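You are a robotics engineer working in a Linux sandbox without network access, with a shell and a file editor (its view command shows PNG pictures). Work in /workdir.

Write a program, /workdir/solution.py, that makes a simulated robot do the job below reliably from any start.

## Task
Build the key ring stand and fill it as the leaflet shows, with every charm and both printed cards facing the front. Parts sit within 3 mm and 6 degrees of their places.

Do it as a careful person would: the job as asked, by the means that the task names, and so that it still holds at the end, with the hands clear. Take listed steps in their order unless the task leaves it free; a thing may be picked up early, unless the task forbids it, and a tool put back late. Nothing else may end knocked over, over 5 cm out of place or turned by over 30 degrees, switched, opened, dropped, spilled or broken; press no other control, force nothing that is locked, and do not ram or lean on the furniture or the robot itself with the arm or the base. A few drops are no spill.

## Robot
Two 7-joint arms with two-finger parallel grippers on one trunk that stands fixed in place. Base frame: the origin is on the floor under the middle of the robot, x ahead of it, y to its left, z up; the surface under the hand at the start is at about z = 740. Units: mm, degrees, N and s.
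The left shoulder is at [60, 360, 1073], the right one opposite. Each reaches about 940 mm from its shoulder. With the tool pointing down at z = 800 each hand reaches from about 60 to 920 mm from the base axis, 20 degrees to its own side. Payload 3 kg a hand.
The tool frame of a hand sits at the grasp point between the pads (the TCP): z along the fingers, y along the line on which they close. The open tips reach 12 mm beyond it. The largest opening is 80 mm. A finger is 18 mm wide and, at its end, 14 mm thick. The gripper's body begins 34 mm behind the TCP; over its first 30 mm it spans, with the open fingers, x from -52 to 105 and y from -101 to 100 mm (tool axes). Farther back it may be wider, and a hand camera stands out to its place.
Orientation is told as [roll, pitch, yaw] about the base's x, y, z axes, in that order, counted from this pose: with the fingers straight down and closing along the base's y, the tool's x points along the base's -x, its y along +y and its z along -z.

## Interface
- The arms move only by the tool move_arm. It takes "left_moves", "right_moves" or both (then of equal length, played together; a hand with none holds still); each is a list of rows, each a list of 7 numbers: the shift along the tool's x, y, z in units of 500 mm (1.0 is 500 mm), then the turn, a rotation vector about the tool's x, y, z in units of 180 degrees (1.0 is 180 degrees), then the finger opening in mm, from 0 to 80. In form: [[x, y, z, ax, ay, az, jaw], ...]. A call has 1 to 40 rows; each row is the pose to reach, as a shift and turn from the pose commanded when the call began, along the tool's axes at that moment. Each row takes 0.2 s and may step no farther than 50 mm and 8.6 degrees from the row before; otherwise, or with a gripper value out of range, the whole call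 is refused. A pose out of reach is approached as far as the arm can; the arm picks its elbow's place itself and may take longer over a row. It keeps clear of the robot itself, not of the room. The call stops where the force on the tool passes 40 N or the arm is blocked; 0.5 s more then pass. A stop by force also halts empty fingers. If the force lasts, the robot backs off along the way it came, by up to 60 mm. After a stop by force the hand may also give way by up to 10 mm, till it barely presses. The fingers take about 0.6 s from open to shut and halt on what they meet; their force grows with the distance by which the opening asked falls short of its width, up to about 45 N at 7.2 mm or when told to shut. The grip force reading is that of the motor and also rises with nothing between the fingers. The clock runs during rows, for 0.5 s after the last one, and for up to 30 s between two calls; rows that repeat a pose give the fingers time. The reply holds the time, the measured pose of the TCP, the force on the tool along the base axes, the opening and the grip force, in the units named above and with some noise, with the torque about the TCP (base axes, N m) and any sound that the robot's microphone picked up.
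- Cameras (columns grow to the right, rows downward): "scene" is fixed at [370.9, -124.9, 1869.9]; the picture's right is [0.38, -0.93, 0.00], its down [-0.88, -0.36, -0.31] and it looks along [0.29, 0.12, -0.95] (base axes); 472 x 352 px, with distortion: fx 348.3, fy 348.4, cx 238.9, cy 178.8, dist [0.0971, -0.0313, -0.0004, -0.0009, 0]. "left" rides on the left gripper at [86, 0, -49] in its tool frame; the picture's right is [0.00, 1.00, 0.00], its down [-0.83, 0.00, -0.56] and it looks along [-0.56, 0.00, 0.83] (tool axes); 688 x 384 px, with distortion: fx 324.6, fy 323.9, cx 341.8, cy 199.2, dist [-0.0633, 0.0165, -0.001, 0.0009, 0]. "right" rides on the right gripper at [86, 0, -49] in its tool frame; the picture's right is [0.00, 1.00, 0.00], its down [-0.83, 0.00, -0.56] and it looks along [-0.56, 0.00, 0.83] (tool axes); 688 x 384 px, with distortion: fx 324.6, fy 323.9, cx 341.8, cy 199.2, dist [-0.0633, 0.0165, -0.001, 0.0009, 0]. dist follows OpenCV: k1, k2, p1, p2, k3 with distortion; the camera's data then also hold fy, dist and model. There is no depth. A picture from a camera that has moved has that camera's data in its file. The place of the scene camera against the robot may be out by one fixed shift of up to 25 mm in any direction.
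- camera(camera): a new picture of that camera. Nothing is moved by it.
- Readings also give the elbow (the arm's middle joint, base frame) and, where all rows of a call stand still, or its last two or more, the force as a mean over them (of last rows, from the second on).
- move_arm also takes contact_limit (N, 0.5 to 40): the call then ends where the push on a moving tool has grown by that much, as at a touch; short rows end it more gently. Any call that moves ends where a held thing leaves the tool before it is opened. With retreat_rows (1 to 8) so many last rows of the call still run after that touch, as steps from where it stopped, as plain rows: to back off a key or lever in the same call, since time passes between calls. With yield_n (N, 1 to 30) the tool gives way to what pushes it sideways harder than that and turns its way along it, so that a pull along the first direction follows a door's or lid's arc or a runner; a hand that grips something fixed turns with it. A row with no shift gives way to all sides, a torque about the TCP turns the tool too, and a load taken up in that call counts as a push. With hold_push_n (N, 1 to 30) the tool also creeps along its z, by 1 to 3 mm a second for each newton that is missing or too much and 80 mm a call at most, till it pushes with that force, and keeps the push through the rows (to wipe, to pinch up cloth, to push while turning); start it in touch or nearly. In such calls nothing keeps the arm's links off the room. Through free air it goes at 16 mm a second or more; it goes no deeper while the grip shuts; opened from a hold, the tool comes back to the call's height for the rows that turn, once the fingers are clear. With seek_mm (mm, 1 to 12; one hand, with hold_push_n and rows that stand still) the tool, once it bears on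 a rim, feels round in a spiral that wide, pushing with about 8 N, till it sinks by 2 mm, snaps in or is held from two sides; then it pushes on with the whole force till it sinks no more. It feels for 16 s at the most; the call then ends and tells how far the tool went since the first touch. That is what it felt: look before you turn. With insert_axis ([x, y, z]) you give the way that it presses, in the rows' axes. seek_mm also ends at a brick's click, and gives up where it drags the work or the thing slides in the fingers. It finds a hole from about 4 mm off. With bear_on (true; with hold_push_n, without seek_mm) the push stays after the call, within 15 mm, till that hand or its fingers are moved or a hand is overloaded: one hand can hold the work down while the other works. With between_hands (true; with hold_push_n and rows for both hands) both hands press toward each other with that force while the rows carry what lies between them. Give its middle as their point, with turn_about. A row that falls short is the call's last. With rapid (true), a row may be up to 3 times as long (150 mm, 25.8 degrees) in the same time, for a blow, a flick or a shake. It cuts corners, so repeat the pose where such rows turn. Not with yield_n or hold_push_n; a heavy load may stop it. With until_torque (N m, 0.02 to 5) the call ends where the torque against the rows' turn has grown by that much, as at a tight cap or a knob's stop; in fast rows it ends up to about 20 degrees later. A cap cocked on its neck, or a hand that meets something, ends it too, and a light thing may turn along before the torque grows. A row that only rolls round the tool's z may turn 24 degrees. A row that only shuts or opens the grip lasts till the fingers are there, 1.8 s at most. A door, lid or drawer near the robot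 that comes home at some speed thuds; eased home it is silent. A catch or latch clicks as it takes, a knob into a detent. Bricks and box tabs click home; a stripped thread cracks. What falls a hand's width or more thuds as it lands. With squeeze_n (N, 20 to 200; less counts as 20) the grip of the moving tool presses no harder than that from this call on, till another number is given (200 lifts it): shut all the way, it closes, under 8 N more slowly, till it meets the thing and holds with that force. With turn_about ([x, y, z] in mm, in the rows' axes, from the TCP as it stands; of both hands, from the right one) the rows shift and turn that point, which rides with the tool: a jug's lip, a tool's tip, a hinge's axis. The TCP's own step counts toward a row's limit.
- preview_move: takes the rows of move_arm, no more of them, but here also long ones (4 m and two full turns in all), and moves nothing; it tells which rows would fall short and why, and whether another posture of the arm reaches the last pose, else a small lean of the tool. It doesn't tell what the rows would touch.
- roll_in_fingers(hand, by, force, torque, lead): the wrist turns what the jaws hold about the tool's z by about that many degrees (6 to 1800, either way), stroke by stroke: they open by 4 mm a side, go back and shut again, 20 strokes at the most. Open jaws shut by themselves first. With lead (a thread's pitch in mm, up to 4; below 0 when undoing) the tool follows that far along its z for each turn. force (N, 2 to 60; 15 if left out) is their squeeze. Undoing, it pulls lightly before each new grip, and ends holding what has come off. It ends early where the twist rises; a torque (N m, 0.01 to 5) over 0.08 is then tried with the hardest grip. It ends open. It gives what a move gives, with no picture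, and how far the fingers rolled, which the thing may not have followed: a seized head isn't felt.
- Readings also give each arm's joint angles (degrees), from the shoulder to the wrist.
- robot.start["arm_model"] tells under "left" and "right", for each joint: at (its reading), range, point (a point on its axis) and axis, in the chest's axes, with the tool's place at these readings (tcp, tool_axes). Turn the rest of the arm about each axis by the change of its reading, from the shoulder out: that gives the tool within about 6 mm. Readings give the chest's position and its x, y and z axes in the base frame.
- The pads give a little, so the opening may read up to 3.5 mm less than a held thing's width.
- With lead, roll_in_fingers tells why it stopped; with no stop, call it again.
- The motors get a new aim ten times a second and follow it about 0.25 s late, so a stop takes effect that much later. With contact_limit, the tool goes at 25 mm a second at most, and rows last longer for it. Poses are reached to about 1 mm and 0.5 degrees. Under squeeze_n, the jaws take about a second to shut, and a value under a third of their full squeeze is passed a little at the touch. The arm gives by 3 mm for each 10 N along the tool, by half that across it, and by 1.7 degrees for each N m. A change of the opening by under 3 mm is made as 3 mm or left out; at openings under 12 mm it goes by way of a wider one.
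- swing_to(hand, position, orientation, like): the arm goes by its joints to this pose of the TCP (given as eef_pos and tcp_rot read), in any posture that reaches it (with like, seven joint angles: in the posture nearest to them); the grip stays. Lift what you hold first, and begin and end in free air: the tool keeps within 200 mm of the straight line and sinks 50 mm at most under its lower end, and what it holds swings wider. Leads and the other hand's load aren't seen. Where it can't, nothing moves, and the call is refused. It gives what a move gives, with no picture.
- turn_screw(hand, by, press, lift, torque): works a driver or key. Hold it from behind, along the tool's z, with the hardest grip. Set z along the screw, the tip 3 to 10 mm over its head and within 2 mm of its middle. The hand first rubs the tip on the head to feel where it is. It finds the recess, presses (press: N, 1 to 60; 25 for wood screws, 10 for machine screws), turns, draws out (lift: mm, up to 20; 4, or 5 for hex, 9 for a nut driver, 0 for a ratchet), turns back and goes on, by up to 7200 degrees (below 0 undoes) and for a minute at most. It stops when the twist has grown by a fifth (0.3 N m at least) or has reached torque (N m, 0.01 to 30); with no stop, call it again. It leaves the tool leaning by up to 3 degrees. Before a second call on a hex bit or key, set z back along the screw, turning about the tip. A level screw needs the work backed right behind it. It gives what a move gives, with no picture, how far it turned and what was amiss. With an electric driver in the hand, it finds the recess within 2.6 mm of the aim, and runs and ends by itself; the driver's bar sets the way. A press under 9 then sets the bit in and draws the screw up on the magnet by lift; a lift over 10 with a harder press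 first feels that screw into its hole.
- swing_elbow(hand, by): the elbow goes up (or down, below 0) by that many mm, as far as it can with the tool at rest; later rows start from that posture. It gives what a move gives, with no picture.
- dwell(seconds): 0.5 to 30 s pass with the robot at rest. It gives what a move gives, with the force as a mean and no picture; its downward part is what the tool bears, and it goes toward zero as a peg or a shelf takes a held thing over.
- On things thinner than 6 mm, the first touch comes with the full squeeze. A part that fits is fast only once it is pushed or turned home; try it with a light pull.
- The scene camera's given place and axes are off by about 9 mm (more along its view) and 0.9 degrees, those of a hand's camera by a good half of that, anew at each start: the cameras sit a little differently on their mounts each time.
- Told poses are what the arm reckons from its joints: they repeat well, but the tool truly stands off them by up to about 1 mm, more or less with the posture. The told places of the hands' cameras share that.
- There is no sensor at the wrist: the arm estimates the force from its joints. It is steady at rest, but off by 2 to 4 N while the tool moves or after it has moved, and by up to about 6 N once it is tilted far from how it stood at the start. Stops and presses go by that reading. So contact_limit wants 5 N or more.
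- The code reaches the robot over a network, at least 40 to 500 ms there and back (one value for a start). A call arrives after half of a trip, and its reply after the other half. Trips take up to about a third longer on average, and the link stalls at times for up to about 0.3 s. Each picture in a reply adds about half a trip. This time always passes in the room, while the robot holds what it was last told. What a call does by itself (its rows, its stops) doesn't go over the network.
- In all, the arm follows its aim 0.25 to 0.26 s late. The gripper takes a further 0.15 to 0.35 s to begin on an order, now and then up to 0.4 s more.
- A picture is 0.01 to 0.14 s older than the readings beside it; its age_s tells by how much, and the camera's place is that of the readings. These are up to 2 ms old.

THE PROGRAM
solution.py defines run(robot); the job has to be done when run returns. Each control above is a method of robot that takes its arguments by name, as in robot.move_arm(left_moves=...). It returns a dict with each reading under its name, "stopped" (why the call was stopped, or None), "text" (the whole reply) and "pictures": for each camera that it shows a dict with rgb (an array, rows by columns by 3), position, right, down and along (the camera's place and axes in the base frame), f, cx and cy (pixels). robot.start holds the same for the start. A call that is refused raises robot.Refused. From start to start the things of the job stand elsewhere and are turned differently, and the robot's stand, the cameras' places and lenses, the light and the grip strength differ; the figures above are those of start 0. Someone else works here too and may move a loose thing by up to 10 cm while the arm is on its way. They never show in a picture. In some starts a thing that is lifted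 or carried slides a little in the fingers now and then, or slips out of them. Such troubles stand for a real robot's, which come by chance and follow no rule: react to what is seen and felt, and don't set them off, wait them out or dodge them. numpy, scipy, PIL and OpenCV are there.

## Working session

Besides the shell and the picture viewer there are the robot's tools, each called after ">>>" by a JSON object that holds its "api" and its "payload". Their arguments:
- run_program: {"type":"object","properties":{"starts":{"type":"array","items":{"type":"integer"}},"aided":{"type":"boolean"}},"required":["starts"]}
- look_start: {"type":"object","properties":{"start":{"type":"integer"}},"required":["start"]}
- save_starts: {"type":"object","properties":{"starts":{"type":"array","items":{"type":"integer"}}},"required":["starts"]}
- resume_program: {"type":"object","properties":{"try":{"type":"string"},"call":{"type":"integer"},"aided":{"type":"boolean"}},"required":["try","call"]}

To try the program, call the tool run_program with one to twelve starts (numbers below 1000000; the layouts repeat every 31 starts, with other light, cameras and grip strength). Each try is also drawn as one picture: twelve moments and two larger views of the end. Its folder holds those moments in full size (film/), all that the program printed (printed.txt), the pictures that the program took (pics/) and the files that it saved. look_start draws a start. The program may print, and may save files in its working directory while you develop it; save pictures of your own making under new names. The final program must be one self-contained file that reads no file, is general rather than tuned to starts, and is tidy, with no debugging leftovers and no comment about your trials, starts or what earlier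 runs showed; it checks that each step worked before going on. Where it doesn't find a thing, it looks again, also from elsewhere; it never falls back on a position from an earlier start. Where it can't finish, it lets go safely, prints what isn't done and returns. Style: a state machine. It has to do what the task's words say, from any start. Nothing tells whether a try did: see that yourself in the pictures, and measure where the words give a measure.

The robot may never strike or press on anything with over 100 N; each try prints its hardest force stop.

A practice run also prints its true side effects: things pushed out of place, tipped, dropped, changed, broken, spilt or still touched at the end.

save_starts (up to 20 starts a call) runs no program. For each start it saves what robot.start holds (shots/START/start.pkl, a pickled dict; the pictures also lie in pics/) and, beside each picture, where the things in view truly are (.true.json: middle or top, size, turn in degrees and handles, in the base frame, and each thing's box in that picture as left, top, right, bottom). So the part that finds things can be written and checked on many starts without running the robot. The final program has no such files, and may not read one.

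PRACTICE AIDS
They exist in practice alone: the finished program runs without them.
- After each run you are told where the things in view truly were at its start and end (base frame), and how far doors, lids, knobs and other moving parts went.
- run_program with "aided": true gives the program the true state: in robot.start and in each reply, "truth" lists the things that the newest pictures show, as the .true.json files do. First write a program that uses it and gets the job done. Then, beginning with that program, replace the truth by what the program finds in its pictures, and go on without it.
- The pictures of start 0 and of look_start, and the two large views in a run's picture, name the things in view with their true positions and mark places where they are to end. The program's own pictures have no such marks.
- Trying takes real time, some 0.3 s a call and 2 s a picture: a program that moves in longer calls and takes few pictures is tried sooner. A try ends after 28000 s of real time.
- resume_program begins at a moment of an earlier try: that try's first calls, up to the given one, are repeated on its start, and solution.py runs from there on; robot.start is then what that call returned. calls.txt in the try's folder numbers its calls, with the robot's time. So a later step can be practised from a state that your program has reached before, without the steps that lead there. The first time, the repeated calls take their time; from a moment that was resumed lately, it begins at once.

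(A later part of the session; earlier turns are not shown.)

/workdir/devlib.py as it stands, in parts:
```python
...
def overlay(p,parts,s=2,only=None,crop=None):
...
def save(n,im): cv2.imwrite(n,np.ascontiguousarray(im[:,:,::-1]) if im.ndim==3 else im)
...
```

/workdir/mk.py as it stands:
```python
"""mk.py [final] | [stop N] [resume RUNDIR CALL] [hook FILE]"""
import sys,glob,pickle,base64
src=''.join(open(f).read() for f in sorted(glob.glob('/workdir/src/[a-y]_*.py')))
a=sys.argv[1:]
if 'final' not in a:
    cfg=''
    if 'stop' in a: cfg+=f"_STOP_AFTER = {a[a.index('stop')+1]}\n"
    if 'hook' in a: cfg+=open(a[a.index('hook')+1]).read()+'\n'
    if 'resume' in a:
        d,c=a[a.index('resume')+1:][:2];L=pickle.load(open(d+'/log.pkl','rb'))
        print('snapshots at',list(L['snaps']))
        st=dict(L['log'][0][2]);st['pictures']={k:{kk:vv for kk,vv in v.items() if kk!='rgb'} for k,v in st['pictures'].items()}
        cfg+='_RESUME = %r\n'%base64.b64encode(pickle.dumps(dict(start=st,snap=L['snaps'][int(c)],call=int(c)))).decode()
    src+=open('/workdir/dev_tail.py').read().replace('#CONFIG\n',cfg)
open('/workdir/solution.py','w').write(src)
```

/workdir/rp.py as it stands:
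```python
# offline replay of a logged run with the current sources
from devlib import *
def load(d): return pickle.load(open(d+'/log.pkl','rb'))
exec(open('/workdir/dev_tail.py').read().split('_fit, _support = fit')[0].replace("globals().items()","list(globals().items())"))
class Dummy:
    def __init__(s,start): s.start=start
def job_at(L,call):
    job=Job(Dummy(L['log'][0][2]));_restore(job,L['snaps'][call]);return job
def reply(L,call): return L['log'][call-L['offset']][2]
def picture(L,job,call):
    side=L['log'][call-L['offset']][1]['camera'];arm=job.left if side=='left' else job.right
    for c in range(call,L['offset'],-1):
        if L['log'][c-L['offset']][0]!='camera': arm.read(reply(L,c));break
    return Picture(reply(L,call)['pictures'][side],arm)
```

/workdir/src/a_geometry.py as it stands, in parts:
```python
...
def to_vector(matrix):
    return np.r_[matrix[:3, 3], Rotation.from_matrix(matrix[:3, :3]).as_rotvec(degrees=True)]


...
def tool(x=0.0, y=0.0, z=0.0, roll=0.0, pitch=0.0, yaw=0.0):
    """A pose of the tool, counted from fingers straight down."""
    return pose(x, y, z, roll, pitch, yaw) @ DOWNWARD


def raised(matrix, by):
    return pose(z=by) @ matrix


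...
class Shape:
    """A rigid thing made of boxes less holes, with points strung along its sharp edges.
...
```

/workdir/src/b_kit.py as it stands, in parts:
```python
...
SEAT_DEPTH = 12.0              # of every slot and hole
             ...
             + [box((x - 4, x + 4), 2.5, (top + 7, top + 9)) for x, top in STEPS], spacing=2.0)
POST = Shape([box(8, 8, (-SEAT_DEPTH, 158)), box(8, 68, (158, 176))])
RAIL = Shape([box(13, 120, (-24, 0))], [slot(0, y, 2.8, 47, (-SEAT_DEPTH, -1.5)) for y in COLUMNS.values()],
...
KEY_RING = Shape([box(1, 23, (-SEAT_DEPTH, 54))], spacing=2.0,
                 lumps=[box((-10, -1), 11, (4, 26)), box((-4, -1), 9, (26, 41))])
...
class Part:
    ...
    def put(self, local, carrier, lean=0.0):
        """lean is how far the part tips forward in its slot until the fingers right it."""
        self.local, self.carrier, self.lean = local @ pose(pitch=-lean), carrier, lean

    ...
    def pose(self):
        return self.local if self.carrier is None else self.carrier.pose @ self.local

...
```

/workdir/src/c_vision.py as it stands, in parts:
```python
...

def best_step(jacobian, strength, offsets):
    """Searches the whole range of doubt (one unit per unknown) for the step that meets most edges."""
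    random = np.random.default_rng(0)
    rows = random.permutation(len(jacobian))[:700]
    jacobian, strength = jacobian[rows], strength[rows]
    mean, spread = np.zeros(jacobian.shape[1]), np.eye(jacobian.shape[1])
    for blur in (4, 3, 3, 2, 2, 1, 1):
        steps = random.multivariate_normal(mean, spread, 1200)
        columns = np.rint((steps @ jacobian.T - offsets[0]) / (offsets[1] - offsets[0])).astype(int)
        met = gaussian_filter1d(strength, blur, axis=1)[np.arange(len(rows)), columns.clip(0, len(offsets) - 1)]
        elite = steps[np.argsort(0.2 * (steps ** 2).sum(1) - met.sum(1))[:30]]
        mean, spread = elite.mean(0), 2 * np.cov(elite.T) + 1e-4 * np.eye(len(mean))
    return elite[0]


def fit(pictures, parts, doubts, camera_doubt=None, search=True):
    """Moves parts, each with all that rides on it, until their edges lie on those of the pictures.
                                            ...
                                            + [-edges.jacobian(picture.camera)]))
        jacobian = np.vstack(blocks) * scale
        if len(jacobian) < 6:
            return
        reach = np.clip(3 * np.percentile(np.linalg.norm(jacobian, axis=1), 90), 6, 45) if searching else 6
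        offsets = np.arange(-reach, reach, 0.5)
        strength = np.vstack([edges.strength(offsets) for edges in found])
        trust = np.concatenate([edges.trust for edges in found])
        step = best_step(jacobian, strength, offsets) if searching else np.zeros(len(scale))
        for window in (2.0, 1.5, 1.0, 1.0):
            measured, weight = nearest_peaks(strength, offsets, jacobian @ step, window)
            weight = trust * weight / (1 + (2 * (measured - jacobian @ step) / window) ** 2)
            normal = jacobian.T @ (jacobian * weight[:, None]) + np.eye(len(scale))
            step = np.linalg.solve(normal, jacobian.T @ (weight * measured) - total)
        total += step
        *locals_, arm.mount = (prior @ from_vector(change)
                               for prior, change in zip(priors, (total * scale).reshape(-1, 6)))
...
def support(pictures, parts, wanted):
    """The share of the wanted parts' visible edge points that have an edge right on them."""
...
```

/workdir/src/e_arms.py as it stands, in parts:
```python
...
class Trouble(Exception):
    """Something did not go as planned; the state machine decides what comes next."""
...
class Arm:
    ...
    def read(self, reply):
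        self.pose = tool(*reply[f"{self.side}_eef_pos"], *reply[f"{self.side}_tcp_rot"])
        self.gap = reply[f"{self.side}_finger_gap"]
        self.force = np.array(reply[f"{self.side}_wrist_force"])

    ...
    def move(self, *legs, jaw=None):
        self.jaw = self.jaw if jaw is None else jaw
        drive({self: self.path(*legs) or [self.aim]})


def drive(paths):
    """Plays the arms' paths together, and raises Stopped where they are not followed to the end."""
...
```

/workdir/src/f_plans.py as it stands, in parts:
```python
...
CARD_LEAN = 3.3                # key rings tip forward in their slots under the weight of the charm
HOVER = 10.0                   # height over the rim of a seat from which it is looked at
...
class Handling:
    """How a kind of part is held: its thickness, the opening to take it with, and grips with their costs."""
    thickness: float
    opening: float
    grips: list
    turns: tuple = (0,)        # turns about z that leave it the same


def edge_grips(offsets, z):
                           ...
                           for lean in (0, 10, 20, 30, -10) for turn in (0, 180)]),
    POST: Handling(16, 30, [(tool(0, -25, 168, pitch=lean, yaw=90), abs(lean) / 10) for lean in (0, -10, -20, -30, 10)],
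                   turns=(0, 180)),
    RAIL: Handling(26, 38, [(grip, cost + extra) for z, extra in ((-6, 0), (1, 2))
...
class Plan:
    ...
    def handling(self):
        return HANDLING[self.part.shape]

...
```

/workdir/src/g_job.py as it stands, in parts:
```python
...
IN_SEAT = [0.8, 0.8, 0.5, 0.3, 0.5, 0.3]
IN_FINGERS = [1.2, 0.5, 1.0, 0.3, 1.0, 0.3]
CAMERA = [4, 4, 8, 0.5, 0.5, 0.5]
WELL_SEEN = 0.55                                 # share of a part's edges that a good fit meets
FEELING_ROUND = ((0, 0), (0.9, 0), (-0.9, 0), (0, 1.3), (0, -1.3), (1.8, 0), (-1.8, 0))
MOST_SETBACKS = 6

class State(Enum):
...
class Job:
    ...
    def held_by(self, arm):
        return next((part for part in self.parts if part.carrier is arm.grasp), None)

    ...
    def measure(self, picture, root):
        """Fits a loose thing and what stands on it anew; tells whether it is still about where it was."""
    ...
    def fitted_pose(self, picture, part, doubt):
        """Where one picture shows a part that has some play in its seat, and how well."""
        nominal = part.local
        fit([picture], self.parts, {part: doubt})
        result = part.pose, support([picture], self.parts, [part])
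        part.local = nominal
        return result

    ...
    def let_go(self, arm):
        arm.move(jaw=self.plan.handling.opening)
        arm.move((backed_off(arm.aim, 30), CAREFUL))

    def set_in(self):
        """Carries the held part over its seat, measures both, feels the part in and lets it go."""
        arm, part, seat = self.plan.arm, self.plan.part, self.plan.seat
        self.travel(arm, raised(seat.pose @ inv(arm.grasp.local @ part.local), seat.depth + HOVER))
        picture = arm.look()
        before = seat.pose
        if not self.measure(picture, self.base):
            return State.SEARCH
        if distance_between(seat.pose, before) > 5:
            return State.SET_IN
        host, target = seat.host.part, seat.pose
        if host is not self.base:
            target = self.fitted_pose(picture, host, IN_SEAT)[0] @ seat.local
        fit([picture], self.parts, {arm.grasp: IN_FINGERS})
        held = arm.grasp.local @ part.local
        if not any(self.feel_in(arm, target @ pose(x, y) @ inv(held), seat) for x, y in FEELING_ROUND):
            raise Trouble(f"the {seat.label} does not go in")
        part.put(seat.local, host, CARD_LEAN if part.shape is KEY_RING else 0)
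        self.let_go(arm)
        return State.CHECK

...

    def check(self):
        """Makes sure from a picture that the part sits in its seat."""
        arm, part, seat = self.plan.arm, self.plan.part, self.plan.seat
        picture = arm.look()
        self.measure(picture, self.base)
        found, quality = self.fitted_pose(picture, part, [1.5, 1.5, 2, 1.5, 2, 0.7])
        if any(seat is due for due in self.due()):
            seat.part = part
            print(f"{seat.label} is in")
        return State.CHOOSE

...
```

View /workdir/start0/pics/000_scene.png

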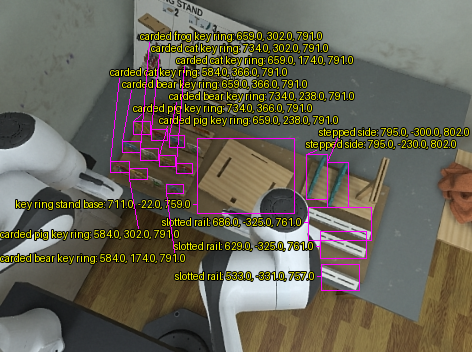

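```bash
cd /workdir && cat devlib.py t9.py t6.py && ls runs runs/014_start0 runs/014_start0/* | head -100 && cat runs/014_start0/printed.txt | tail -120
```

```text
import pickle,glob,json,time,sys,re
import numpy as np,cv2
np.set_printoptions(precision=2,suppress=True,linewidth=170)
for _f in sorted(glob.glob('/workdir/src/[a-y]_*.py')): exec(compile(open(_f).read(),_f,'exec'))
class FakeArm:
    def __init__(s,side,st,gap=12):
        s.side=side;s.calibration=np.eye(4);s.gap=gap
        s.mount=inv(tool(*st[side+'_eef_pos'],*st[side+'_tcp_rot']))@told_pose(st['pictures'][side])
def loadlog(path,skip=0):
    log=pickle.load(open(path,'rb'));A={s:FakeArm(s,log[0]) for s in('left','right')}
    return [Picture(r['pictures'][s],A[s]) for r in log[skip:] for s in A if s in r.get('pictures',{})],A
def overlay(p,parts,s=2,only=None,crop=None):
    im=cv2.resize(p.rgb.clip(0,255).astype(np.uint8),None,fx=s,fy=s,interpolation=cv2.INTER_CUBIC);occ=p.occluders(parts)
    off=np.arange(-3,3.1,.5)
    for part in only or parts:
        e=Edges(p,part,occ);st=e.strength(off);m,w=nearest_peaks(st,off,np.zeros(len(st)),1.)
        for q,ok in zip(e.pixels,(abs(m)<1)&(w>.15)):
            cv2.circle(im,tuple(np.round(((q+.5)*s-.5)*16).astype(int).tolist()),12,(0,255,0) if ok else (255,0,255),-1,cv2.LINE_AA,4)
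    if crop: im=im[int(crop[1]*s):int(crop[3]*s),int(crop[0]*s):int(crop[2]*s)]
    return im
def save(n,im): cv2.imwrite(n,np.ascontiguousarray(im[:,:,::-1]) if im.ndim==3 else im)
def tile(ims,c=2):
    ims=list(ims)+[ims[0]*0]*(-len(ims)%c)
    return np.vstack([np.hstack(ims[i:i+c]) for i in range(0,len(ims),c)])
def truth(start):
    T={}
    for f in glob.glob(f'/workdir/shots/{start%31}/pics/*.true.json'):
        for t in json.load(open(f))['things']: T[(t['name'],tuple(t['centre']))]=t
    return list(T.values())
def ortho(p,frame,w,h,s=2):
    g=np.stack(np.meshgrid(np.arange(-w*s,w*s)/s,np.arange(-h*s,h*s)/s,indexing='xy'),-1);g=np.concatenate([g,0*g[...,:1]],-1)
    px,ok=p.project(apply(frame,g));return (sample(p.rgb,px,cv2.INTER_CUBIC)*ok[...,None]).clip(0,255).astype(np.uint8)
def calibrated(st,run='011'):
    P,A=loadlog(f'runs/{run}_start{st}/log.pkl',1)
    t=[t for t in truth(st) if 'stand base' in t['name']][0]
    for side in A:
        base=Part('base',BASE,pose(t['centre'][0],t['centre'][1],DECK_Z,yaw=t['yaw']+90))
        Q=[p for p in P if p.arm.side==side]
        for k in (1,0): fit(Q,[base],{base:[4,4,.3,.05,.05,1.5]},[4,4,8,.5,.5,.5],search=k)
    return P,A,base
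def gridded(im,w,h,s,step=10):
    im=im.copy()
    for k in range(-30,31):
        u=int((k*step+w)*s);v=int((k*step+h)*s)
        if 0<=u<im.shape[1]: im[:6,u]=(0,255,255);im[::4,u]=(0,255,255) if k%5==0 else im[::4,u]
        if 0<=v<im.shape[0]: im[v,:6]=(0,255,255);im[v,::4]=(0,255,255) if k%5==0 else im[v,::4]
    return im
from rp import *
L=load('runs/013_start0')
def resid(p,parts,part,win=1.0):
    e=Edges(p,part,p.occluders(parts));off=np.arange(-4,4.1,.5);m,w=nearest_peaks(e.strength(off),off,np.zeros(len(e.points)),win)
    loc=apply(inv(part.pose),e.points);g=e.gradient@part.pose[:3,:3]
    for k in np.unique(e.strand):
        i=(e.strand==k)&(w>.1)
        if i.sum()>=3:
            gm=g[i].mean(0);print('  ',loc[e.strand==k].mean(0).round(1),'n',i.sum(),'px %.2f'%np.median(m[i]),'w %.2f'%w[i].mean(),'mm',gm*np.median(m[i])/(gm@gm))
if __name__=='__main__':
    job=job_at(L,90)
    r=[q for q in job.parts if q.shape is RAIL]
    for c in (93,96):
        p=picture(L,job,c)
        for q in r[:2]:
            q.local=pose(*q.local[:2,3],773,yaw=heading(q.local));b=q.local
            fit([p],job.parts,{q:[2,2,1,.3,.5,1]});print(c,to_vector(inv(b)@q.local));resid(p,job.parts,q)
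# dry run of survey (logged pictures) and of all plans, with perfect execution
from devlib import *
import devlib
class Replay:
    def __init__(s,log): s.start=log[0];s.log=log[1:]
    def camera(s,camera): return s.log.pop(0)
    def move_arm(s,**k): r=dict(s.start);r['left_finger_gap']=r['right_finger_gap']=12;return r
def _look(arm):
    d=arm.robot.camera(camera=arm.side)['pictures'][arm.side]
    arm.pose=told_pose(d)@inv(pose(86,0,-49,-34.22,0,90));return Picture(d,arm)
Arm.look=_look
def dry(job,verbose=True):
    worst=[]
    for arm in job.arms: arm.aim=arm.pose=arm.rest;arm.gap=14
    n=0
    while True:
        t0=time.time()
        try:
            if job.choose() is not State.TAKE: break
        except Trouble as e: print('  TROUBLE',e);explain(job);break
        p=job.plan;arm=p.arm;n+=1
        def go(goal,gap):
            legs=plan_route(arm,job.parts,goal,gap);path=arm.path(*legs)
            held=[q for q in job.parts if q.rides_on(arm)];load=[(inv(arm.pose)@q.pose,q.shape.bulk) for q in held]
            r=room(obstacles(job.parts,arm),path,gap,load).min();m=min(arm.margin(x) for x in path);top=max(x[2,3] for x in path)
            arm.aim=arm.pose=goal;worst.append((r,m));return '[n%d top%.0f r%.0f m%.0f]'%(len(path),top,r,m)
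        for o in job.arms:
            if o is not arm: o.aim=o.pose=o.rest
        a=go(backed_off(p.taking,30),p.handling.opening)
        g=np.round([*p.grip[:3,3],*Rotation.from_matrix((p.grip@DOWNWARD)[:3,:3]).as_euler('xyz',degrees=True)[1:]])
        if p.drag:
            c=p.part.root;hold=inv(c.pose)@p.taking
            cl=Solids([(w,c.shape.boxes) for w in p.drag]).clearances(Solids([(q.pose,q.shape.bulk) for q in job.parts if not q.rides_on(c)])).min()
            c.local=p.drag[-1];arm.aim=arm.pose=backed_off(c.pose@hold,30)
            print('  drag',arm.side,c.name,g,a,len(p.drag),'to',c.pose[:2,3],round(heading(c.pose)),'clear %.0f'%cl,'%.1fs'%(time.time()-t0))
        else:
            arm.aim=arm.pose=raised(p.taking,22);p.part.put(inv(p.grip),arm.grasp)
            b=go(raised(p.seat.pose@p.grip,p.seat.depth+HOVER),p.handling.thickness)
            arm.aim=arm.pose=backed_off(raised(p.seat.pose@p.grip,p.seat.drop),30)
            p.part.put(p.seat.local,p.seat.host.part,CARD_LEAN if p.part.shape is KEY_RING else 0)
            if any(p.seat is d for d in job.due()): p.seat.part=p.part
            if verbose: print('  ',arm.side,p.part.name,'->',p.seat.label,g,a,b,'%.1fs'%(time.time()-t0))
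        if n>40: break
    print('  ops',n,'worst room/margin',np.min(worst,0))
def explain(job,seat=None):
    seat=seat or job.due()[0]
    for part in job.offered_for(seat):
        h=HANDLING[part.shape];solids=obstacles(job.parts,part)
        for arm,turn,(grip,cost) in itertools.product(job.arms,h.turns,h.grips):
            plan=Plan(arm,part,grip,turn,seat)
            taking, seated = plan.taking, raised(seat.pose @ grip, seat.drop)
            opened = [taking, backed_off(taking, 15), backed_off(taking, 30), seated, backed_off(seated, 15)]
            closed = [raised(taking, SEAT_DEPTH + HOVER), raised(seated, seat.depth + HOVER)]
            m=np.array([arm.margin(t) for t in opened+closed]);r=np.r_[room(solids,opened,h.opening),room(solids,closed,h.thickness)]
            g=np.round([*grip[:3,3],*Rotation.from_matrix((grip@DOWNWARD)[:3,:3]).as_euler('xyz',degrees=True)[1:]])
            if m.min()>-20 and r.min()>-19:
                print(arm.side[0],part.pose[:2,3].round(),turn,g,m.round(),r.round(1))
                k=r.argmin();T=(opened+closed)[k];gap=h.opening if k<5 else h.thickness
                for i,b in enumerate(hand_boxes(gap)):
                    for q in job.parts:
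                        if q is part: continue
                        for j,c in enumerate(q.shape.bulk):
                            v=Solids([(T,[b])]).clearances(Solids([(q.pose,[c])]))[0]
                            if v<3: print('     pose',k,'handbox',i,q.name,j,q.pose[:3,3].round(),round(v,1))
if __name__=='__main__':
  for st in map(int,sys.argv[1:]):
    job=Job(Replay(pickle.load(open(f'runs/011_start{st}/log.pkl','rb'))));t0=time.time();job.survey()
    print(st,'%.1fs'%(time.time()-t0),[p.name[0] for p in job.parts if p.shape is KEY_RING],[to_vector(p.pose)[[0,1,2,5]].round(1).tolist() for p in job.parts if p.carrier is None])
    dry(job,len(sys.argv)==2)
runs/014_start0/calls.txt
runs/014_start0/film.png
runs/014_start0/log.pkl
runs/014_start0/printed.txt
runs/014_start0/solution.py

runs:
002_start1
005_start1
006_start1
007_start15
008_start15
009_start15
009_start23
010_start9
011_start0
011_start1
011_start13
011_start16
011_start19
011_start21
011_start28
011_start5
012_start0
013_start0
014_start0
015_start0

runs/014_start0:
calls.txt
film
film.png
log.pkl
pics
printed.txt
solution.py

runs/014_start0/film:
00_0s.png
01_13s.png
02_24s.png
03_45s.png
04_57s.png
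05_67s.png
06_72s.png
07_91s.png
08_103s.png
09_115s.png
10_128s.png
11_139s.png

runs/014_start0/pics:
000_left.json
000_left.png
000_right.json
000_right.png
000_scene.json
000_scene.png
003_left.json
003_left.png
005_right.json
005_right.png
009_left.json
009_left.png
011_right.json
011_right.png
015_left.json
015_left.png
017_right.json
017_right.png
021_left.json
021_left.png
023_right.json
023_right.png
027_left.json
027_left.png
029_right.json
029_right.png
035_right.json
035_right.png
043_right.json
043_right.png
056_right.json
056_right.png
060_right.json
060_right.png
070_right.json
070_right.png
074_right.json
074_right.png
082_right.json
082_right.png
    #12 14s dwel r n0 [ 689.8 -199.8 1010.2] e [-0.2  0.2  0.2  0.1  0.1 -0. ] F [-0.1 -1.4  1.2] gap 14.0 0.2 
    #13 cam left
    #14 15s dwel r n0 [ 689.8 -199.8 1010.2] e [-0.2  0.2  0.2  0.1  0.1 -0. ] F [-0.2 -1.5  1.2] gap 14.0 0.0 
    #15 cam right
    #16 18s move lr n11 [ 689.5  150.1 1009.6] e [-0.5  0.1 -0.4  0.1  0.2 -0.2] F [-0.4  0.   0.5] gap 14.4 0.2 
    #17 20s dwel r n0 [ 690.  -199.7 1010. ] e [ 0.   0.3  0.   0.1  0.3 -0.1] F [-0.1 -0.3  0. ] gap 14.0 0.1 
    #18 cam left
    #19 21s dwel r n0 [ 690.  -199.7 1010. ] e [ 0.   0.3  0.   0.1  0.3 -0.1] F [-0.2 -0.3 -0.1] gap 14.0 0.1 
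    #20 cam right
    #21 24s move lr n11 [ 689.7  150.8 1009.9] e [-0.3  0.8 -0.1  0.2 -0.2  0. ] F [-0.3  0.9 -0.1] gap 14.4 0.0 
    #22 26s dwel r n0 [ 689.9 -199.6 1010. ] e [-0.1  0.4  0.   0.   0.1  0.1] F [ 0.  -0.1 -0.3] gap 14.0 0.1 
    #23 cam left
    #24 27s dwel r n0 [ 689.9 -199.5 1010.1] e [-0.1  0.5  0.1  0.   0.1  0.1] F [ 0.  -0.1 -0.2] gap 14.0 0.0 
    #25 cam right
  [choose]
PLAN @25 right side -> left side [-2.  0. 40.  0.  0.]
  [take]
    #26 39s move l n21 [ 439.3  379.7 1059.7] e [-0.7 -0.3 -0.3 -0.1 -0.2  0.1] F [-1.3  0.3  0.3] gap 14.4 0.2 
    #27 45s move r n22 [ 792.8 -230.1  839.6] e [0.  0.9 0.1 0.2 0.1 0.1] F [-0.6 -1.6  0.8] gap 24.0 0.1 
    #28 46s dwel r n0 [ 792.8 -230.4  839.4] e [ 0.   0.6 -0.1  0.2  0.1  0.1] F [-0.8 -1.5  0.8] gap 24.0 0.0 
    #29 cam right
      fit parts holder [ 0.36  0.46  0.67 -0.    0.06 -0.07]
      support parts holder 0.87
      fit side [ 0.   -0.02  0.18 -0.03 -0.15 -0.01]
      support side 0.91
    #30 48s move r n5 [ 793.2 -230.2  809.4] e [ 0.   0.4 -0.4  0.2  0.2  0.2] F [-0.6 -1.7  0.8] gap 24.0 0.2 
    #31 49s move r n1 [ 793.2 -230.   809.4] e [ 0.   0.6 -0.4 -0.2 -0.   0.2] F [-0.1 -1.1  0.7] gap 8.4 45.5 
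    #32 51s move r n4 [ 793.  -230.1  832.2] e [-0.2  0.5  0.4 -0.3 -0.   0.2] F [-0.1 -0.9 -1.5] gap 8.4 45.1 
  [set_in]
    #33 57s move r n25 [ 699.4 -106.1  831. ] e [-0.4  1.   0.3 -0.   0.1 -0. ] F [-0.7 -0.7  0.2] gap 8.4 45.0 
    #34 58s dwel r n0 [ 699.7 -106.5  830.7] e [-0.1  0.6  0.  -0.   0.1 -0. ] F [-0.7 -0.3 -0.4] gap 8.4 45.8 
    #35 cam right
      fit base [-0.39  0.03  0.16 -0.07 -0.09  0.04]
      support base 0.92
      fit grasp [ 0.13  0.07  0.11  0.1  -0.04  0.09]
    #36 59s move r n1 [ 699.9 -106.4  823. ] e [-0.3  0.8 -0.2  0.  -0.1 -0.1] F [-0.6 -1.4  0.4] gap 8.4 44.6 
    #37 61s move r n5 [ 700.  -107.6  819.3] e [-0.5  0.1  3.6 -0.1 -0.1 -0.2] F [-4.2 -1.2  7.3] gap 8.4 45.4 
    #38 62s move r n1 [ 700.  -107.3  823.2] e [-0.5  0.4 -0.5  0.   0.  -0.1] F [-0.4 -2.2 -0.4] gap 8.4 44.5 
    #39 63s move r n1 [ 699.6 -106.3  823.6] e [ 0.2  0.7  0.4  0.  -0.1 -0.1] F [-0.3 -1.8 -0.3] gap 8.4 44.6 
    #40 64s move r n5 [ 699.2 -107.2  815.4] e [ 0.   0.3 -0.3  0.  -0.1 -0.1] F [-1.   0.   0.3] gap 8.4 44.8 
    #41 66s move r n5 [ 699.6 -106.9  809.6] e [ 0.4  0.6  3.4  0.   0.  -0.1] F [-3.2 -1.7  5.7] gap 8.4 45.5 
    #42 67s move r n1 [ 699.1 -107.1  809.8] e [-0.1  0.4  0.5  0.1 -0.1 -0.1] F [ 0.5  1.1 -0.2] gap 8.4 45.4 
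    #43 68s move r n1 [ 699.  -107.   809.5] e [-0.2  0.5  0.2  0.1 -0.1 -0. ] F [-1.4 -0.2 -0.2] gap 24.4 0.0 
    #44 69s move r n3 [ 698.9 -107.3  839.3] e [-0.3  0.2  0.   0.1 -0.1 -0.1] F [-1.3 -0.3  0.2] gap 24.4 0.1 
  [check]
    #45 70s dwel r n0 [ 698.8 -107.   839.7] e [-0.4  0.5  0.4  0.1 -0.1 -0.1] F [-0.9 -0.3  0.8] gap 24.4 0.0 
    #46 cam right
      fit base [ 1.06 -0.02  0.29 -0.01 -0.03 -0.11]
      support base 0.86
      fit side [-0.24 -0.06  0.63 -0.06 -0.09 -0.08]
      support side 0.9
left side is in
  [choose]
PLAN @46 right side -> drag [-2.  0. 40.  0.  0.]
  [take]
    #47 72s move r n1 [ 698.8 -107.   839.7] e [-0.4  0.   0.4  0.1 -0.   0.1] F [-0.8 -0.4  0.8] gap 24.4 0.1 
    #48 74s dwel r n0 [ 698.8 -107.   839.7] e [-0.4  0.   0.4  0.1 -0.   0.1] F [-0.9 -0.3  0.8] gap 24.4 0.1 
    #49 cam right
      fit base [ 0.   -0.01  0.23 -0.02 -0.04 -0.  ]
      support base 0.87
      fit side [-0.22 -0.01  0.44 -0.01  0.04 -0.03]
      support side 0.91
    #50 76s move r n5 [ 699.3 -106.5  810.2] e [-0.   0.5  0.6  0.1 -0.   0.2] F [-0.8 -1.1  0.9] gap 24.4 0.0 
    #51 77s move r n1 [ 699.4 -106.6  810.2] e [ 0.1  0.4  0.6  0.1 -0.   0.2] F [-0.7 -1.   1. ] gap 8.4 45.3 
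  [drag]
    #52 86s move r n40 [653.   47.7 810.3] e [-0.6  0.8  0.9  0.1  0.1  1. ] F [-3.  -1.7  2.8] gap 8.4 45.5 
    #53 88s move r n10 [660.4  77.8 810.1] e [ 2.6 -2.2  0.7 -0.1 -0.   0.2] F [ 2.9 -3.9  2.3] gap 8.4 44.9 
    #54 90s move r n1 [660.4  77.6 809.9] e [ 2.6 -2.4  0.5 -0.1  0.1  0.1] F [-0.8 -1.  -0.6] gap 23.6 0.2 
    #55 91s move r n3 [657.5  80.7 839.6] e [-0.3  0.7  0.2 -0.1  0.1  0.1] F [ 0.3 -0.5  0. ] gap 23.6 0.0 
    #56 92s dwel r n0 [657.4  80.7 839.3] e [-0.4  0.7 -0.1 -0.1  0.1  0.1] F [ 0.3 -0.6  0.1] gap 23.6 0.1 
    #57 cam right
      fit base [ 4.17 -2.4   0.25  0.   -0.08  1.17]
      support base 0.84
  [choose]
PLAN @57 right post -> post [  0. -25. 168.   0.  90.]
  [take]
    #58 97s move r n18 [ 770.4 -380.1  967.8] e [ 0.5  0.4  0.1 -0.1  0.1  0.3] F [-0.9 -0.9 -0.3] gap 29.6 0.1 
    #59 98s dwel r n0 [ 770.3 -379.9  968. ] e [ 0.4  0.6  0.3 -0.1  0.   0.3] F [-1. -1.  0.] gap 29.6 0.1 
    #60 cam right
      fit parts holder [ 0.17  0.02  0.56 -0.03  0.03  0.08]
      support parts holder 0.86
      fit post [-0.07  0.04  0.12 -0.    0.02 -0.03]
      support post 0.94
    #61 100s move r n5 [ 770.2 -379.7  937. ] e [ 0.2  0.8 -0.7 -0.1  0.1  0.2] F [-0.3 -1.1  0.1] gap 29.6 0.0 
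    #62 102s move r n1 [ 770.1 -379.8  938.2] e [ 0.1  0.7  0.5 -0.1  0.1  0.2] F [-0.8 -1.   0.3] gap 15.6 44.9 
    #63 103s move r n4 [ 770.  -379.8  959.7] e [-0.   0.7 -0.  -0.1  0.1  0.2] F [ 0.2 -0.9 -0.2] gap 15.6 44.8 
  [set_in]
    #64 108s move r n19 [746.6 -30.1 959.9] e [ 0.2  0.6  0.1 -0.1 -0.1 -0.3] F [-0.4 -0.3  0.1] gap 15.6 44.9 
    #65 109s dwel r n0 [746.5 -30.2 959.6] e [ 0.1  0.5 -0.2 -0.1 -0.   0.2] F [-0.4 -1.1 -0.7] gap 15.6 45.0 
    #66 cam right
      fit base [ 0.48 -0.19  0.69  0.06  0.04  0.23]
      support base 0.89
      fit grasp [0.16 0.08 0.21 0.07 1.4  0.15]
    #67 110s move r n1 [746.7 -30.  953.1] e [-0.7  0.5  0.3  0.1 -0.2 -0.1] F [-1.  -0.5 -0.2] gap 15.6 45.2 
    #68 112s move r n5 [748.5 -30.8 949.2] e [ 0.6  0.1  3.9  0.1 -0.1 -0.1] F [-0.3 -2.2  5.4] gap 15.6 44.6 
    #69 113s move r n1 [747.6 -30.8 952.7] e [-0.3  0.1 -0.6 -0.1 -0.1 -0.1] F [-0.1  0.  -1.8] gap 15.6 44.7 
    #70 114s move r n1 [747.8 -30.7 953.1] e [-0.5 -0.2  0.3  0.1 -0.2 -0.1] F [-0.3  0.  -1.4] gap 15.6 44.9 
    #71 115s move r n5 [748.8 -30.2 949.1] e [ 0.1  0.2  3.8  0.1 -0.1 -0.1] F [-2.4 -1.3  5. ] gap 15.6 45.0 
    #72 116s move r n1 [748.7 -30.  952.7] e [ 0.   0.4 -0.6 -0.  -0.2 -0.1] F [ 0.1 -0.1 -0.5] gap 15.6 44.6 
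    #73 117s move r n1 [746.4 -29.8 953.5] e [-0.1  0.7  0.7  0.1 -0.2 -0.1] F [ 1.1 -0.6 -0.4] gap 15.6 44.4 
    #74 119s move r n5 [746.9 -30.5 948.9] e [ 0.3  0.6  3.6  0.  -0.1 -0.1] F [-1.2 -1.3  6. ] gap 15.6 44.8 
    #75 120s move r n1 [746.7 -30.6 954.5] e [ 0.1  0.5  1.2  0.1 -0.2 -0.1] F [-0.6 -0.7 -0.8] gap 15.6 45.1 
    #76 122s move r n1 [746.9 -29.3 953.3] e [-0.5 -0.1  0.5  0.1 -0.2 -0.1] F [-0.1 -0.4 -0.4] gap 15.6 45.4 
    #77 123s move r n5 [747.8 -29.1 949.4] e [ 0.1  0.1  4.1  0.1 -0.2 -0.1] F [-1.4 -0.9  3.9] gap 15.6 45.0 
    #78 124s move r n1 [748.  -29.1 954.1] e [ 0.3  0.1  0.8 -0.  -0.2 -0.1] F [-0.1 -0.5 -0.4] gap 15.6 44.8 
    #79 126s move r n1 [747.8 -31.4 952.4] e [ 0.3  0.4 -0.4  0.1 -0.2 -0.1] F [ 0.  -0.5 -0.7] gap 15.6 45.1 
    #80 127s move r n5 [747.4 -31.8 949.1] e [ 0.2  0.3  3.8  0.1 -0.1 -0.1] F [-1.3 -2.   4.7] gap 15.6 44.6 
    #81 128s move r n1 [747.1 -31.1 953.6] e [-0.1  1.   0.3 -0.  -0.2 -0.1] F [-0.4 -0.5 -0.8] gap 15.6 44.9 
    #82 129s move r n1 [748.6 -30.4 953.6] e [-0.6  0.1  0.8  0.1 -0.2 -0.1] F [-0.7 -0.5 -0.7] gap 15.6 44.7 
    #83 131s move r n5 [749.9 -30.1 949.2] e [ 0.2  0.4  3.9  0.  -0.1 -0.1] F [-1.4 -2.5  5.7] gap 15.6 45.6 
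    #84 132s move r n1 [750.  -30.1 953.1] e [ 0.3  0.4 -0.2  0.1 -0.2 -0.1] F [-1.1 -0.3  0. ] gap 15.6 44.4 
    #85 132s move r n1 [746.1 -29.3 952.9] e [ 0.5  1.3  0.1  0.1 -0.2 -0.1] F [-0.3 -0.9 -0.3] gap 15.6 45.0 
    #86 134s move r n5 [745.8 -30.7 949.3] e [ 0.5  0.6  4.   0.1 -0.1 -0.1] F [-1.4 -1.7  5.4] gap 15.6 44.9 
    #87 135s move r n1 [745.7 -30.6 953.3] e [ 0.4  0.7 -0.  -0.  -0.2 -0.1] F [-0.4 -1.1 -0.5] gap 15.6 44.6 
set_in: the post does not go in
  [finish]
    #88 136s move l n1 [ 439.5  380.1 1060. ] e [-0.5  0.1  0.  -0.1 -0.1 -0.1] F [-1.4  0.1  0.3] gap 14.4 0.0 
    #89 139s move r n13 [ 440.1 -380.  1060.3] e [ 0.1  0.   0.3 -0.1 -0.2 -0. ] F [-1.3 -0.1 -0.2] gap 15.6 44.7 
not done: right side, post, rail 1, rail 2, rail 3, sign, price card, yellow key ring in row 1, blue key ring in row 1, red key ring in row 1, white key ring in row 1, red key ring in row 2, red key ring in row 3, white key ring in row 3, white key ring in row 2, blue key ring in row 2, blue key ring in row 3, yellow key ring in row 3, yellow key ring in row 2
END 139.2
```

```bash
cd /workdir && cat > t11.py <<'EOF'
from rp import *
L=load('runs/014_start0')
print(L['snaps'].keys())
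job=job_at(L,57)
arm=job.right
post=[p for p in job.parts if p.shape is POST][0]
grip=tool(0,-25,168,yaw=90)
post.put(inv(grip),arm.grasp)
p=picture(L,job,66)
job.measure(p,job.base)
a=overlay(p,job.parts,s=4,crop=(240,60,440,300))
raw=cv2.resize(p.rgb.astype(np.uint8),None,fx=4,fy=4,interpolation=cv2.INTER_CUBIC)[240:1200,960:1760]
save('v/a.png',np.hstack([raw,a]))
EOF
python t11.py
```

```text
dict_keys([25, 46, 57])
```

View /workdir/v/a.png

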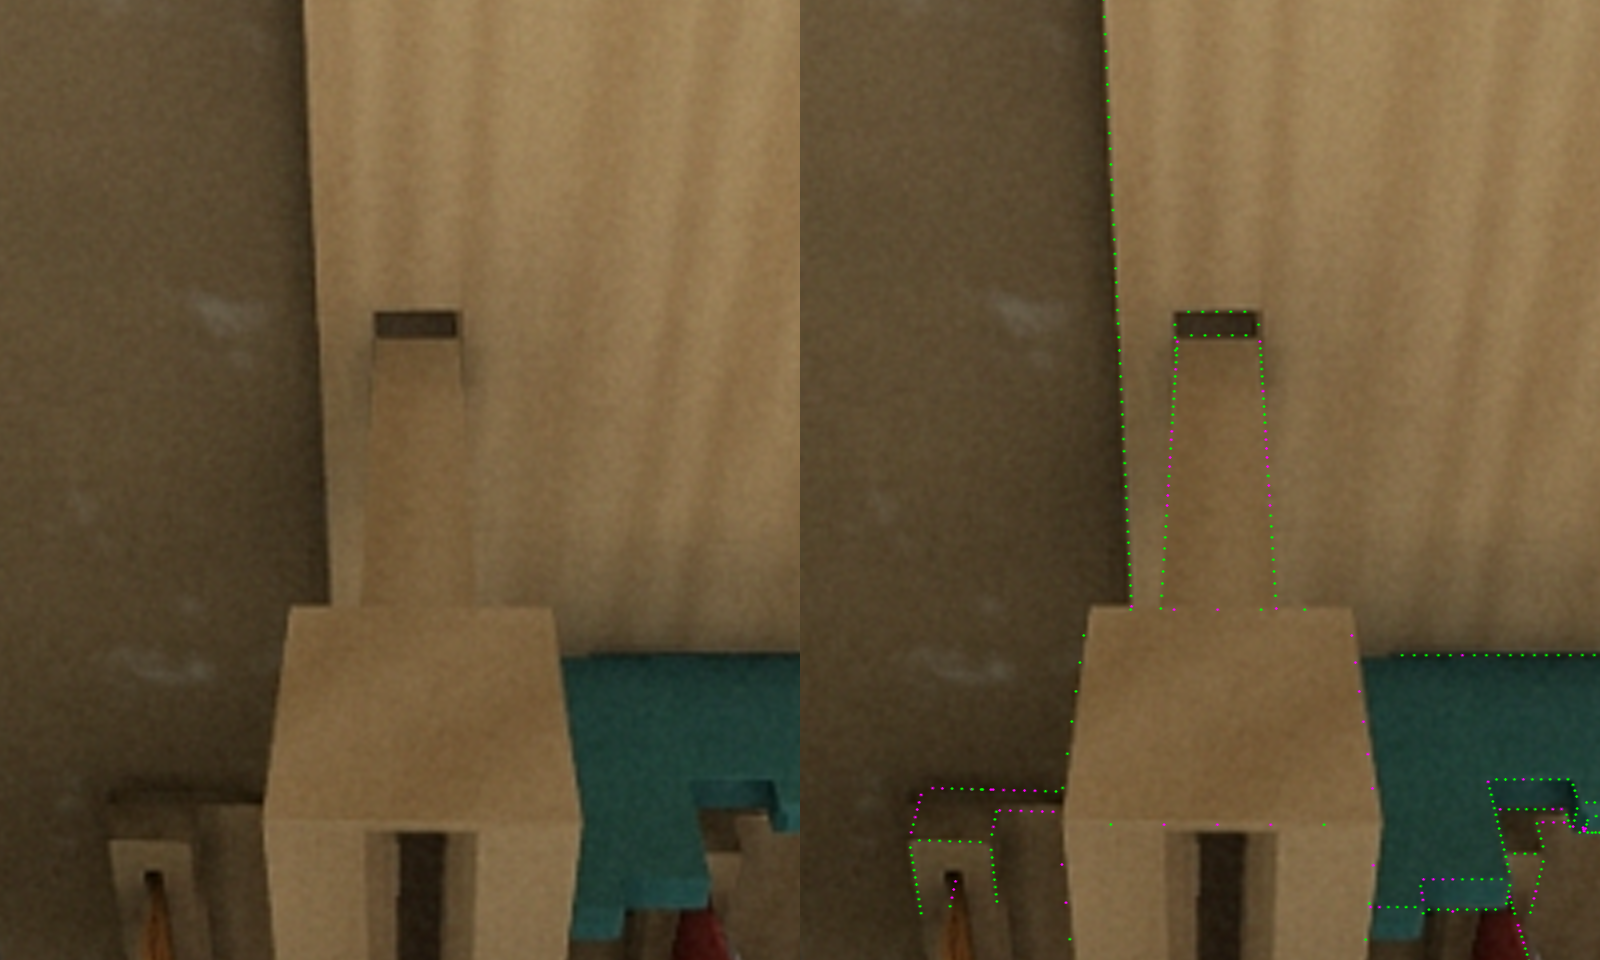

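```bash
cd /workdir && python - <<'EOF'
import re
def sub(f,a,b,n=1):
    s=open(f).read();assert s.count(a)>=1,(f,a);open(f,'w').write(s.replace(a,b) if n==0 else s.replace(a,b,n))
sub('src/b_kit.py',"POST = Shape([box(8, 8, (-SEAT_DEPTH, 158)), box(8, 68, (158, 176))])",
 "POST = Shape([box(8, 8, (2 - SEAT_DEPTH, 158)), box(8, 68, (158, 176))], lumps=[box(6, 6, (-SEAT_DEPTH, -10))])")
sub('src/c_vision.py','''def best_step(jacobian, strength, offsets):''','''def best_step(jacobian, strength, offsets):''')
sub('src/c_vision.py',"step = best_step(jacobian, strength, offsets) if searching","step = best_step(jacobian, strength * trust[:, None], offsets) if searching")
s=open('src/g_job.py').read()
a=s.index("        fit([picture], self.parts, {arm.grasp: IN_FINGERS})");b=s.index("    def check(self):")
s=s[:a]+'''        self.measure_in_fingers(picture, arm)
        if not self.feel_in(arm, target @ inv(arm.grasp.local @ part.local), seat):
            raise Trouble(f"the {seat.label} does not go in")
        part.put(seat.local, host, CARD_LEAN if part.shape is KEY_RING else 0)
        self.let_go(arm)
        return State.CHECK

    def measure_in_fingers(self, picture, arm):
        """Fits the held part; it is taken to have slid only where that suits the picture clearly better."""
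        before, results = arm.grasp.local, []
        for doubt, search, favour in ((IN_FINGERS, False, 0.15), (SLID, True, 0)):
            arm.grasp.local = before
            fit([picture], self.parts, {arm.grasp: doubt}, search=search)
            results.append((support([picture], self.parts, [self.held_by(arm)]) + favour, arm.grasp.local))
        arm.grasp.local = max(results, key=lambda result: result[0])[1]

    def feel_in(self, arm, goal, seat):
        """Lowers the part a little past the rim, circles there until it sinks, and pushes it home."""
        def height():
            return arm.pose[2, 3] - goal[2, 3]

        lag = (arm.pose - arm.aim)[:2, 3]
        arm.move((raised(pose(*-lag) @ goal, seat.depth + 2.5), SLOW))
        aim = pose(*-(lag + (arm.pose - arm.aim)[:2, 3]) / 2) @ goal
        pressing = raised(aim, seat.depth - 5.5)
        arm.move((pressing, CREEP))
        for radius in self.plan.handling.circles:
            if height() > seat.depth - 3.8:
                drive({arm: [pose(yaw=angle) @ pose(radius) @ pose(yaw=-angle) @ pressing
                             for angle in range(0, 361, 45)] + [pressing]})
        if height() <= seat.depth - 3.8:
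            for push in (2.5, 6, 10) if not seat.drop else (-seat.drop,):
                arm.move((raised(aim, -push), CREEP))
                if height() < seat.drop + 2:
                    arm.move((raised(aim, height() - 0.3), SLOW))
                    return True
        arm.move((raised(aim, seat.depth + HOVER), SLOW))
        return False

'''+s[b:]
s=s.replace("IN_FINGERS = [1.2, 0.5, 1.0, 0.3, 1.0, 0.3]","IN_FINGERS = [0.6, 0.3, 0.6, 0.15, 0.3, 0.15]\nSLID = [4, 0.3, 4, 0.15, 3, 0.15]")
s=s.replace("FEELING_ROUND = ((0, 0), (0.9, 0), (-0.9, 0), (0, 1.3), (0, -1.3), (1.8, 0), (-1.8, 0))\n","")
s=s.replace("""            target = self.fitted_pose(picture, host, IN_SEAT)[0] @ seat.local""","""            target = self.fitted_pose(picture, host, WOBBLY if host.shape is POST else IN_SEAT)[0] @ seat.local""")
s=s.replace("IN_FINGERS =","WOBBLY = [0.5, 0.5, 0.5, 2, 2, 1.5]\nIN_FINGERS =",1)
open('src/g_job.py','w').write(s)
sub('src/f_plans.py',"    turns: tuple = (0,)        # turns about z that leave it the same\n","    turns: tuple = (0,)        # turns about z that leave it the same\n    circles: tuple = (1.0, 1.7, 2.5)     # radii in which it is led round on a rim that it has met\n")
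sub('src/f_plans.py',"""for lean in (0, -10, -20, -30, 10)],
                   turns=(0, 180)),""","""for lean in (0, -10, -20, -30, 10)],
                   turns=(0, 180), circles=(3.0, 4.5, 6.0)),""")
EOF
cat > t11.py <<'EOF'
from rp import *
L=load('runs/014_start0')
job=job_at(L,57)
arm=job.right
post=[p for p in job.parts if p.shape is POST][0]
grip=tool(0,-25,168,yaw=90)
post.put(inv(grip),arm.grasp)
p=picture(L,job,66)
job.measure(p,job.base)
for doubt,search in((IN_FINGERS,False),(SLID,True)):
    arm.grasp.local=np.eye(4);fit([p],job.parts,{arm.grasp:doubt},search=search);print(to_vector(arm.grasp.local),support([p],job.parts,[post]))
EOF
python t11.py; python mk.py
```

```text
[ 0.18  0.12  0.05  0.03 -0.01  0.09] 0.819047619047619
[0.23 0.13 0.89 0.04 1.67 0.07] 0.7339449541284404
```

>>> {"api": "run_program", "payload": {"starts": [0]}}

```text
start 0: the program ran to its end; ended at 303 s after 185 calls; force stops 0; side effects: di sign is still touched; picture: runs/016_start0/film.png
truly, at the start (base frame, mm): key ring stand base middle [711.0, -22.0, 759.0], turned 81.0 degrees; stepped side middle [795.0, -230.0, 802.0], turned -90.0 degrees; stepped side middle [795.0, -300.0, 802.0], turned -90.0 degrees; slotted rail middle [533.0, -331.0, 757.0], turned 90.0 degrees; slotted rail middle [629.0, -325.0, 761.0], turned -90.0 degrees; slotted rail middle [686.0, -325.0, 761.0], turned -90.0 degrees; carded pig key ring middle [659.0, 238.0, 791.0], turned -90.0 degrees; carded pig key ring middle [584.0, 302.0, 791.0], turned -90.0 degrees; carded pig key ring middle [734.0, 366.0, 791.0], turned -90.0 degrees; carded bear key ring middle [584.0, 174.0, 791.0], turned -90.0 degrees; carded bear key ring middle [734.0, 238.0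, 791.0], turned -90.0 degrees; carded bear key ring middle [659.0, 366.0, 791.0], turned -90.0 degrees; carded cat key ring middle [584.0, 366.0, 791.0], turned -90.0 degrees; carded cat key ring middle [659.0, 174.0, 791.0], turned -90.0 degrees; carded cat key ring middle [734.0, 302.0, 791.0], turned -90.0 degrees; carded frog key ring middle [659.0, 302.0, 791.0], turned -90.0 degrees
truly, at the end (base frame, mm): key ring stand base middle [663.0, -6.0, 759.0], turned -88.0 degrees; stepped side middle [661.0, 79.0, 802.0], turned -88.0 degrees; stepped side middle [666.0, -90.0, 802.0], turned -88.0 degrees; slotted rail middle [712.0, -5.0, 851.0], turned 92.0 degrees; slotted rail middle [616.0, -7.0, 795.0], turned -89.0 degrees; slotted rail middle [663.0, -6.0, 823.0], turned -88.0 degrees; carded pig key ring middle [659.0, 238.0, 791.0], turned -90.0 degrees; carded pig key ring middle [584.0, 302.0, 791.0], turned -90.0 degrees; carded pig key ring middle [734.0, 366.0, 791.0], turned -90.0 degrees; carded bear key ring middle [584.0, 174.0, 791.0], turned -90.0 degrees; carded bear key ring middle [734.0, 238.0, 791.0], turned -90.0 degrees; carded bear key ring middle [659.0, 366.0, 791.0], turned -90.0 degrees; carded cat key ring middle [584.0, 366.0, 791.0], turned -90.0 degrees; carded cat key ring middle [659.0, 174.0, 791.0], turned -90.0 degrees; carded cat key ring middle [734.0, 302.0, 791.0], turned -90.0 degrees; carded frog key ring middle [659.0, 302.0, 791.0], turned -90.0 degrees
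   0.6  1. ] gap 14.4 0.0 
    #170 276s dwel l n0 [812.9 342.5 842.6] e [-0.9  1.  -0.3  0.2  0.2  0.1] F [-1.9  0.6  0.9] gap 14.4 0.1 
    #171 cam left
      fit card rack [ 1.1  -0.05  0.75  0.07 -0.24  0.06]
      support card rack 0.55
      fit card rack [ 0.14  0.15  0.69  0.04 -0.65  0.08]
      support card rack 0.42
    #172 278s move l n5 [814.4 342.8 814.5] e [ 0.   1.   0.2  0.1 -0.1 -0.1] F [0.  0.5 0.9] gap 14.4 0.1 
    #173 279s move l n1 [814.5 342.6 814.3] e [ 0.1  0.8 -0.   0.1 -0.1 -0.1] F [-2.   0.4 -0.6] gap 1.0 45.0 
    #174 281s move l n4 [814.  341.9 836.3] e [-0.4  0.1 -0.   0.1 -0.1 -0.1] F [-0.7  0.3  0.1] gap 1.0 44.8 
  [set_in]
    #175 285s move l n16 [ 745.8   16.3 1010. ] e [-0.1  0.   0.2 -0.2 -0.3 -0. ] F [-1.2  0.1  0.1] gap 1.0 45.2 
    #176 286s dwel l n0 [ 745.7   16.3 1010. ] e [-0.2  0.   0.2 -0.2 -0.3 -0. ] F [-1.3  0.   0.2] gap 1.0 45.0 
    #177 cam left
      fit base [ 0.9   1.88  1.02 -0.03 -0.08  0.24]
      support base 0.8
      fit post [-0.05  0.01  0.03 -0.22 -2.24  0.25]
      support post 0.7
      fit grasp [-0.26 -0.19 -0.03 -0.01 -0.04 -0.08]
      support sign 0.7
      fit grasp [-1.47  0.01  2.83 -0.06 -1.92 -0.03]
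      support sign 0.81
    #178 288s move l n3 [ 737.4   19.8 1002.3] e [ 0.4  0.2 -0.1  0.   0.1  0.1] F [0.3 0.4 0.6] gap 1.0 44.5 
    #179 290s move l n5 [737.6  20.5 999.1] e [ 0.9  1.   4.7  0.1 -0.1  0.1] F [-0.7  1.9  8.1] gap 1.0 44.9 
    #180 292s move l n10 [737.3  19.7 999. ] e [ 0.6  0.2  4.6  0.1 -0.1  0.1] F [-0.6  1.2  8.2] gap 1.0 44.7 
    #181 295s move l n10 [737.6  20.  999. ] e [ 0.9  0.5  4.6  0.  -0.1  0.1] F [-0.3  1.6  8.2] gap 1.0 45.3 
    #182 298s move l n10 [737.8  19.9 999. ] e [ 1.1  0.4  4.6 -0.1 -0.1  0.1] F [-1.4  0.   5.6] gap 1.0 44.3 
    #183 299s move l n3 [ 737.1   19.6 1009.9] e [ 0.4  0.1  0.  -0.1  0.1  0.1] F [-0.1  1.1  0.8] gap 1.0 45.3 
set_in: the sign does not go in
  [finish]
    #184 302s move l n13 [ 439.9  380.4 1060.2] e [-0.1  0.4  0.2 -0.1 -0.1  0.1] F [-0.4  0.2  0.1] gap 1.0 45.1 
    #185 303s move r n1 [ 439.9 -379.5 1059.9] e [-0.1  0.5 -0.1  0.1 -0.1 -0.1] F [-0.9  0.2  0.2] gap 38.4 0.1 
not done: sign, price card, yellow key ring in row 1, blue key ring in row 1, red key ring in row 1, white key ring in row 1, red key ring in row 2, red key ring in row 3, white key ring in row 3, white key ring in row 2, blue key ring in row 2, blue key ring in row 3, yellow key ring in row 3, yellow key ring in row 2
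END 303.3
```

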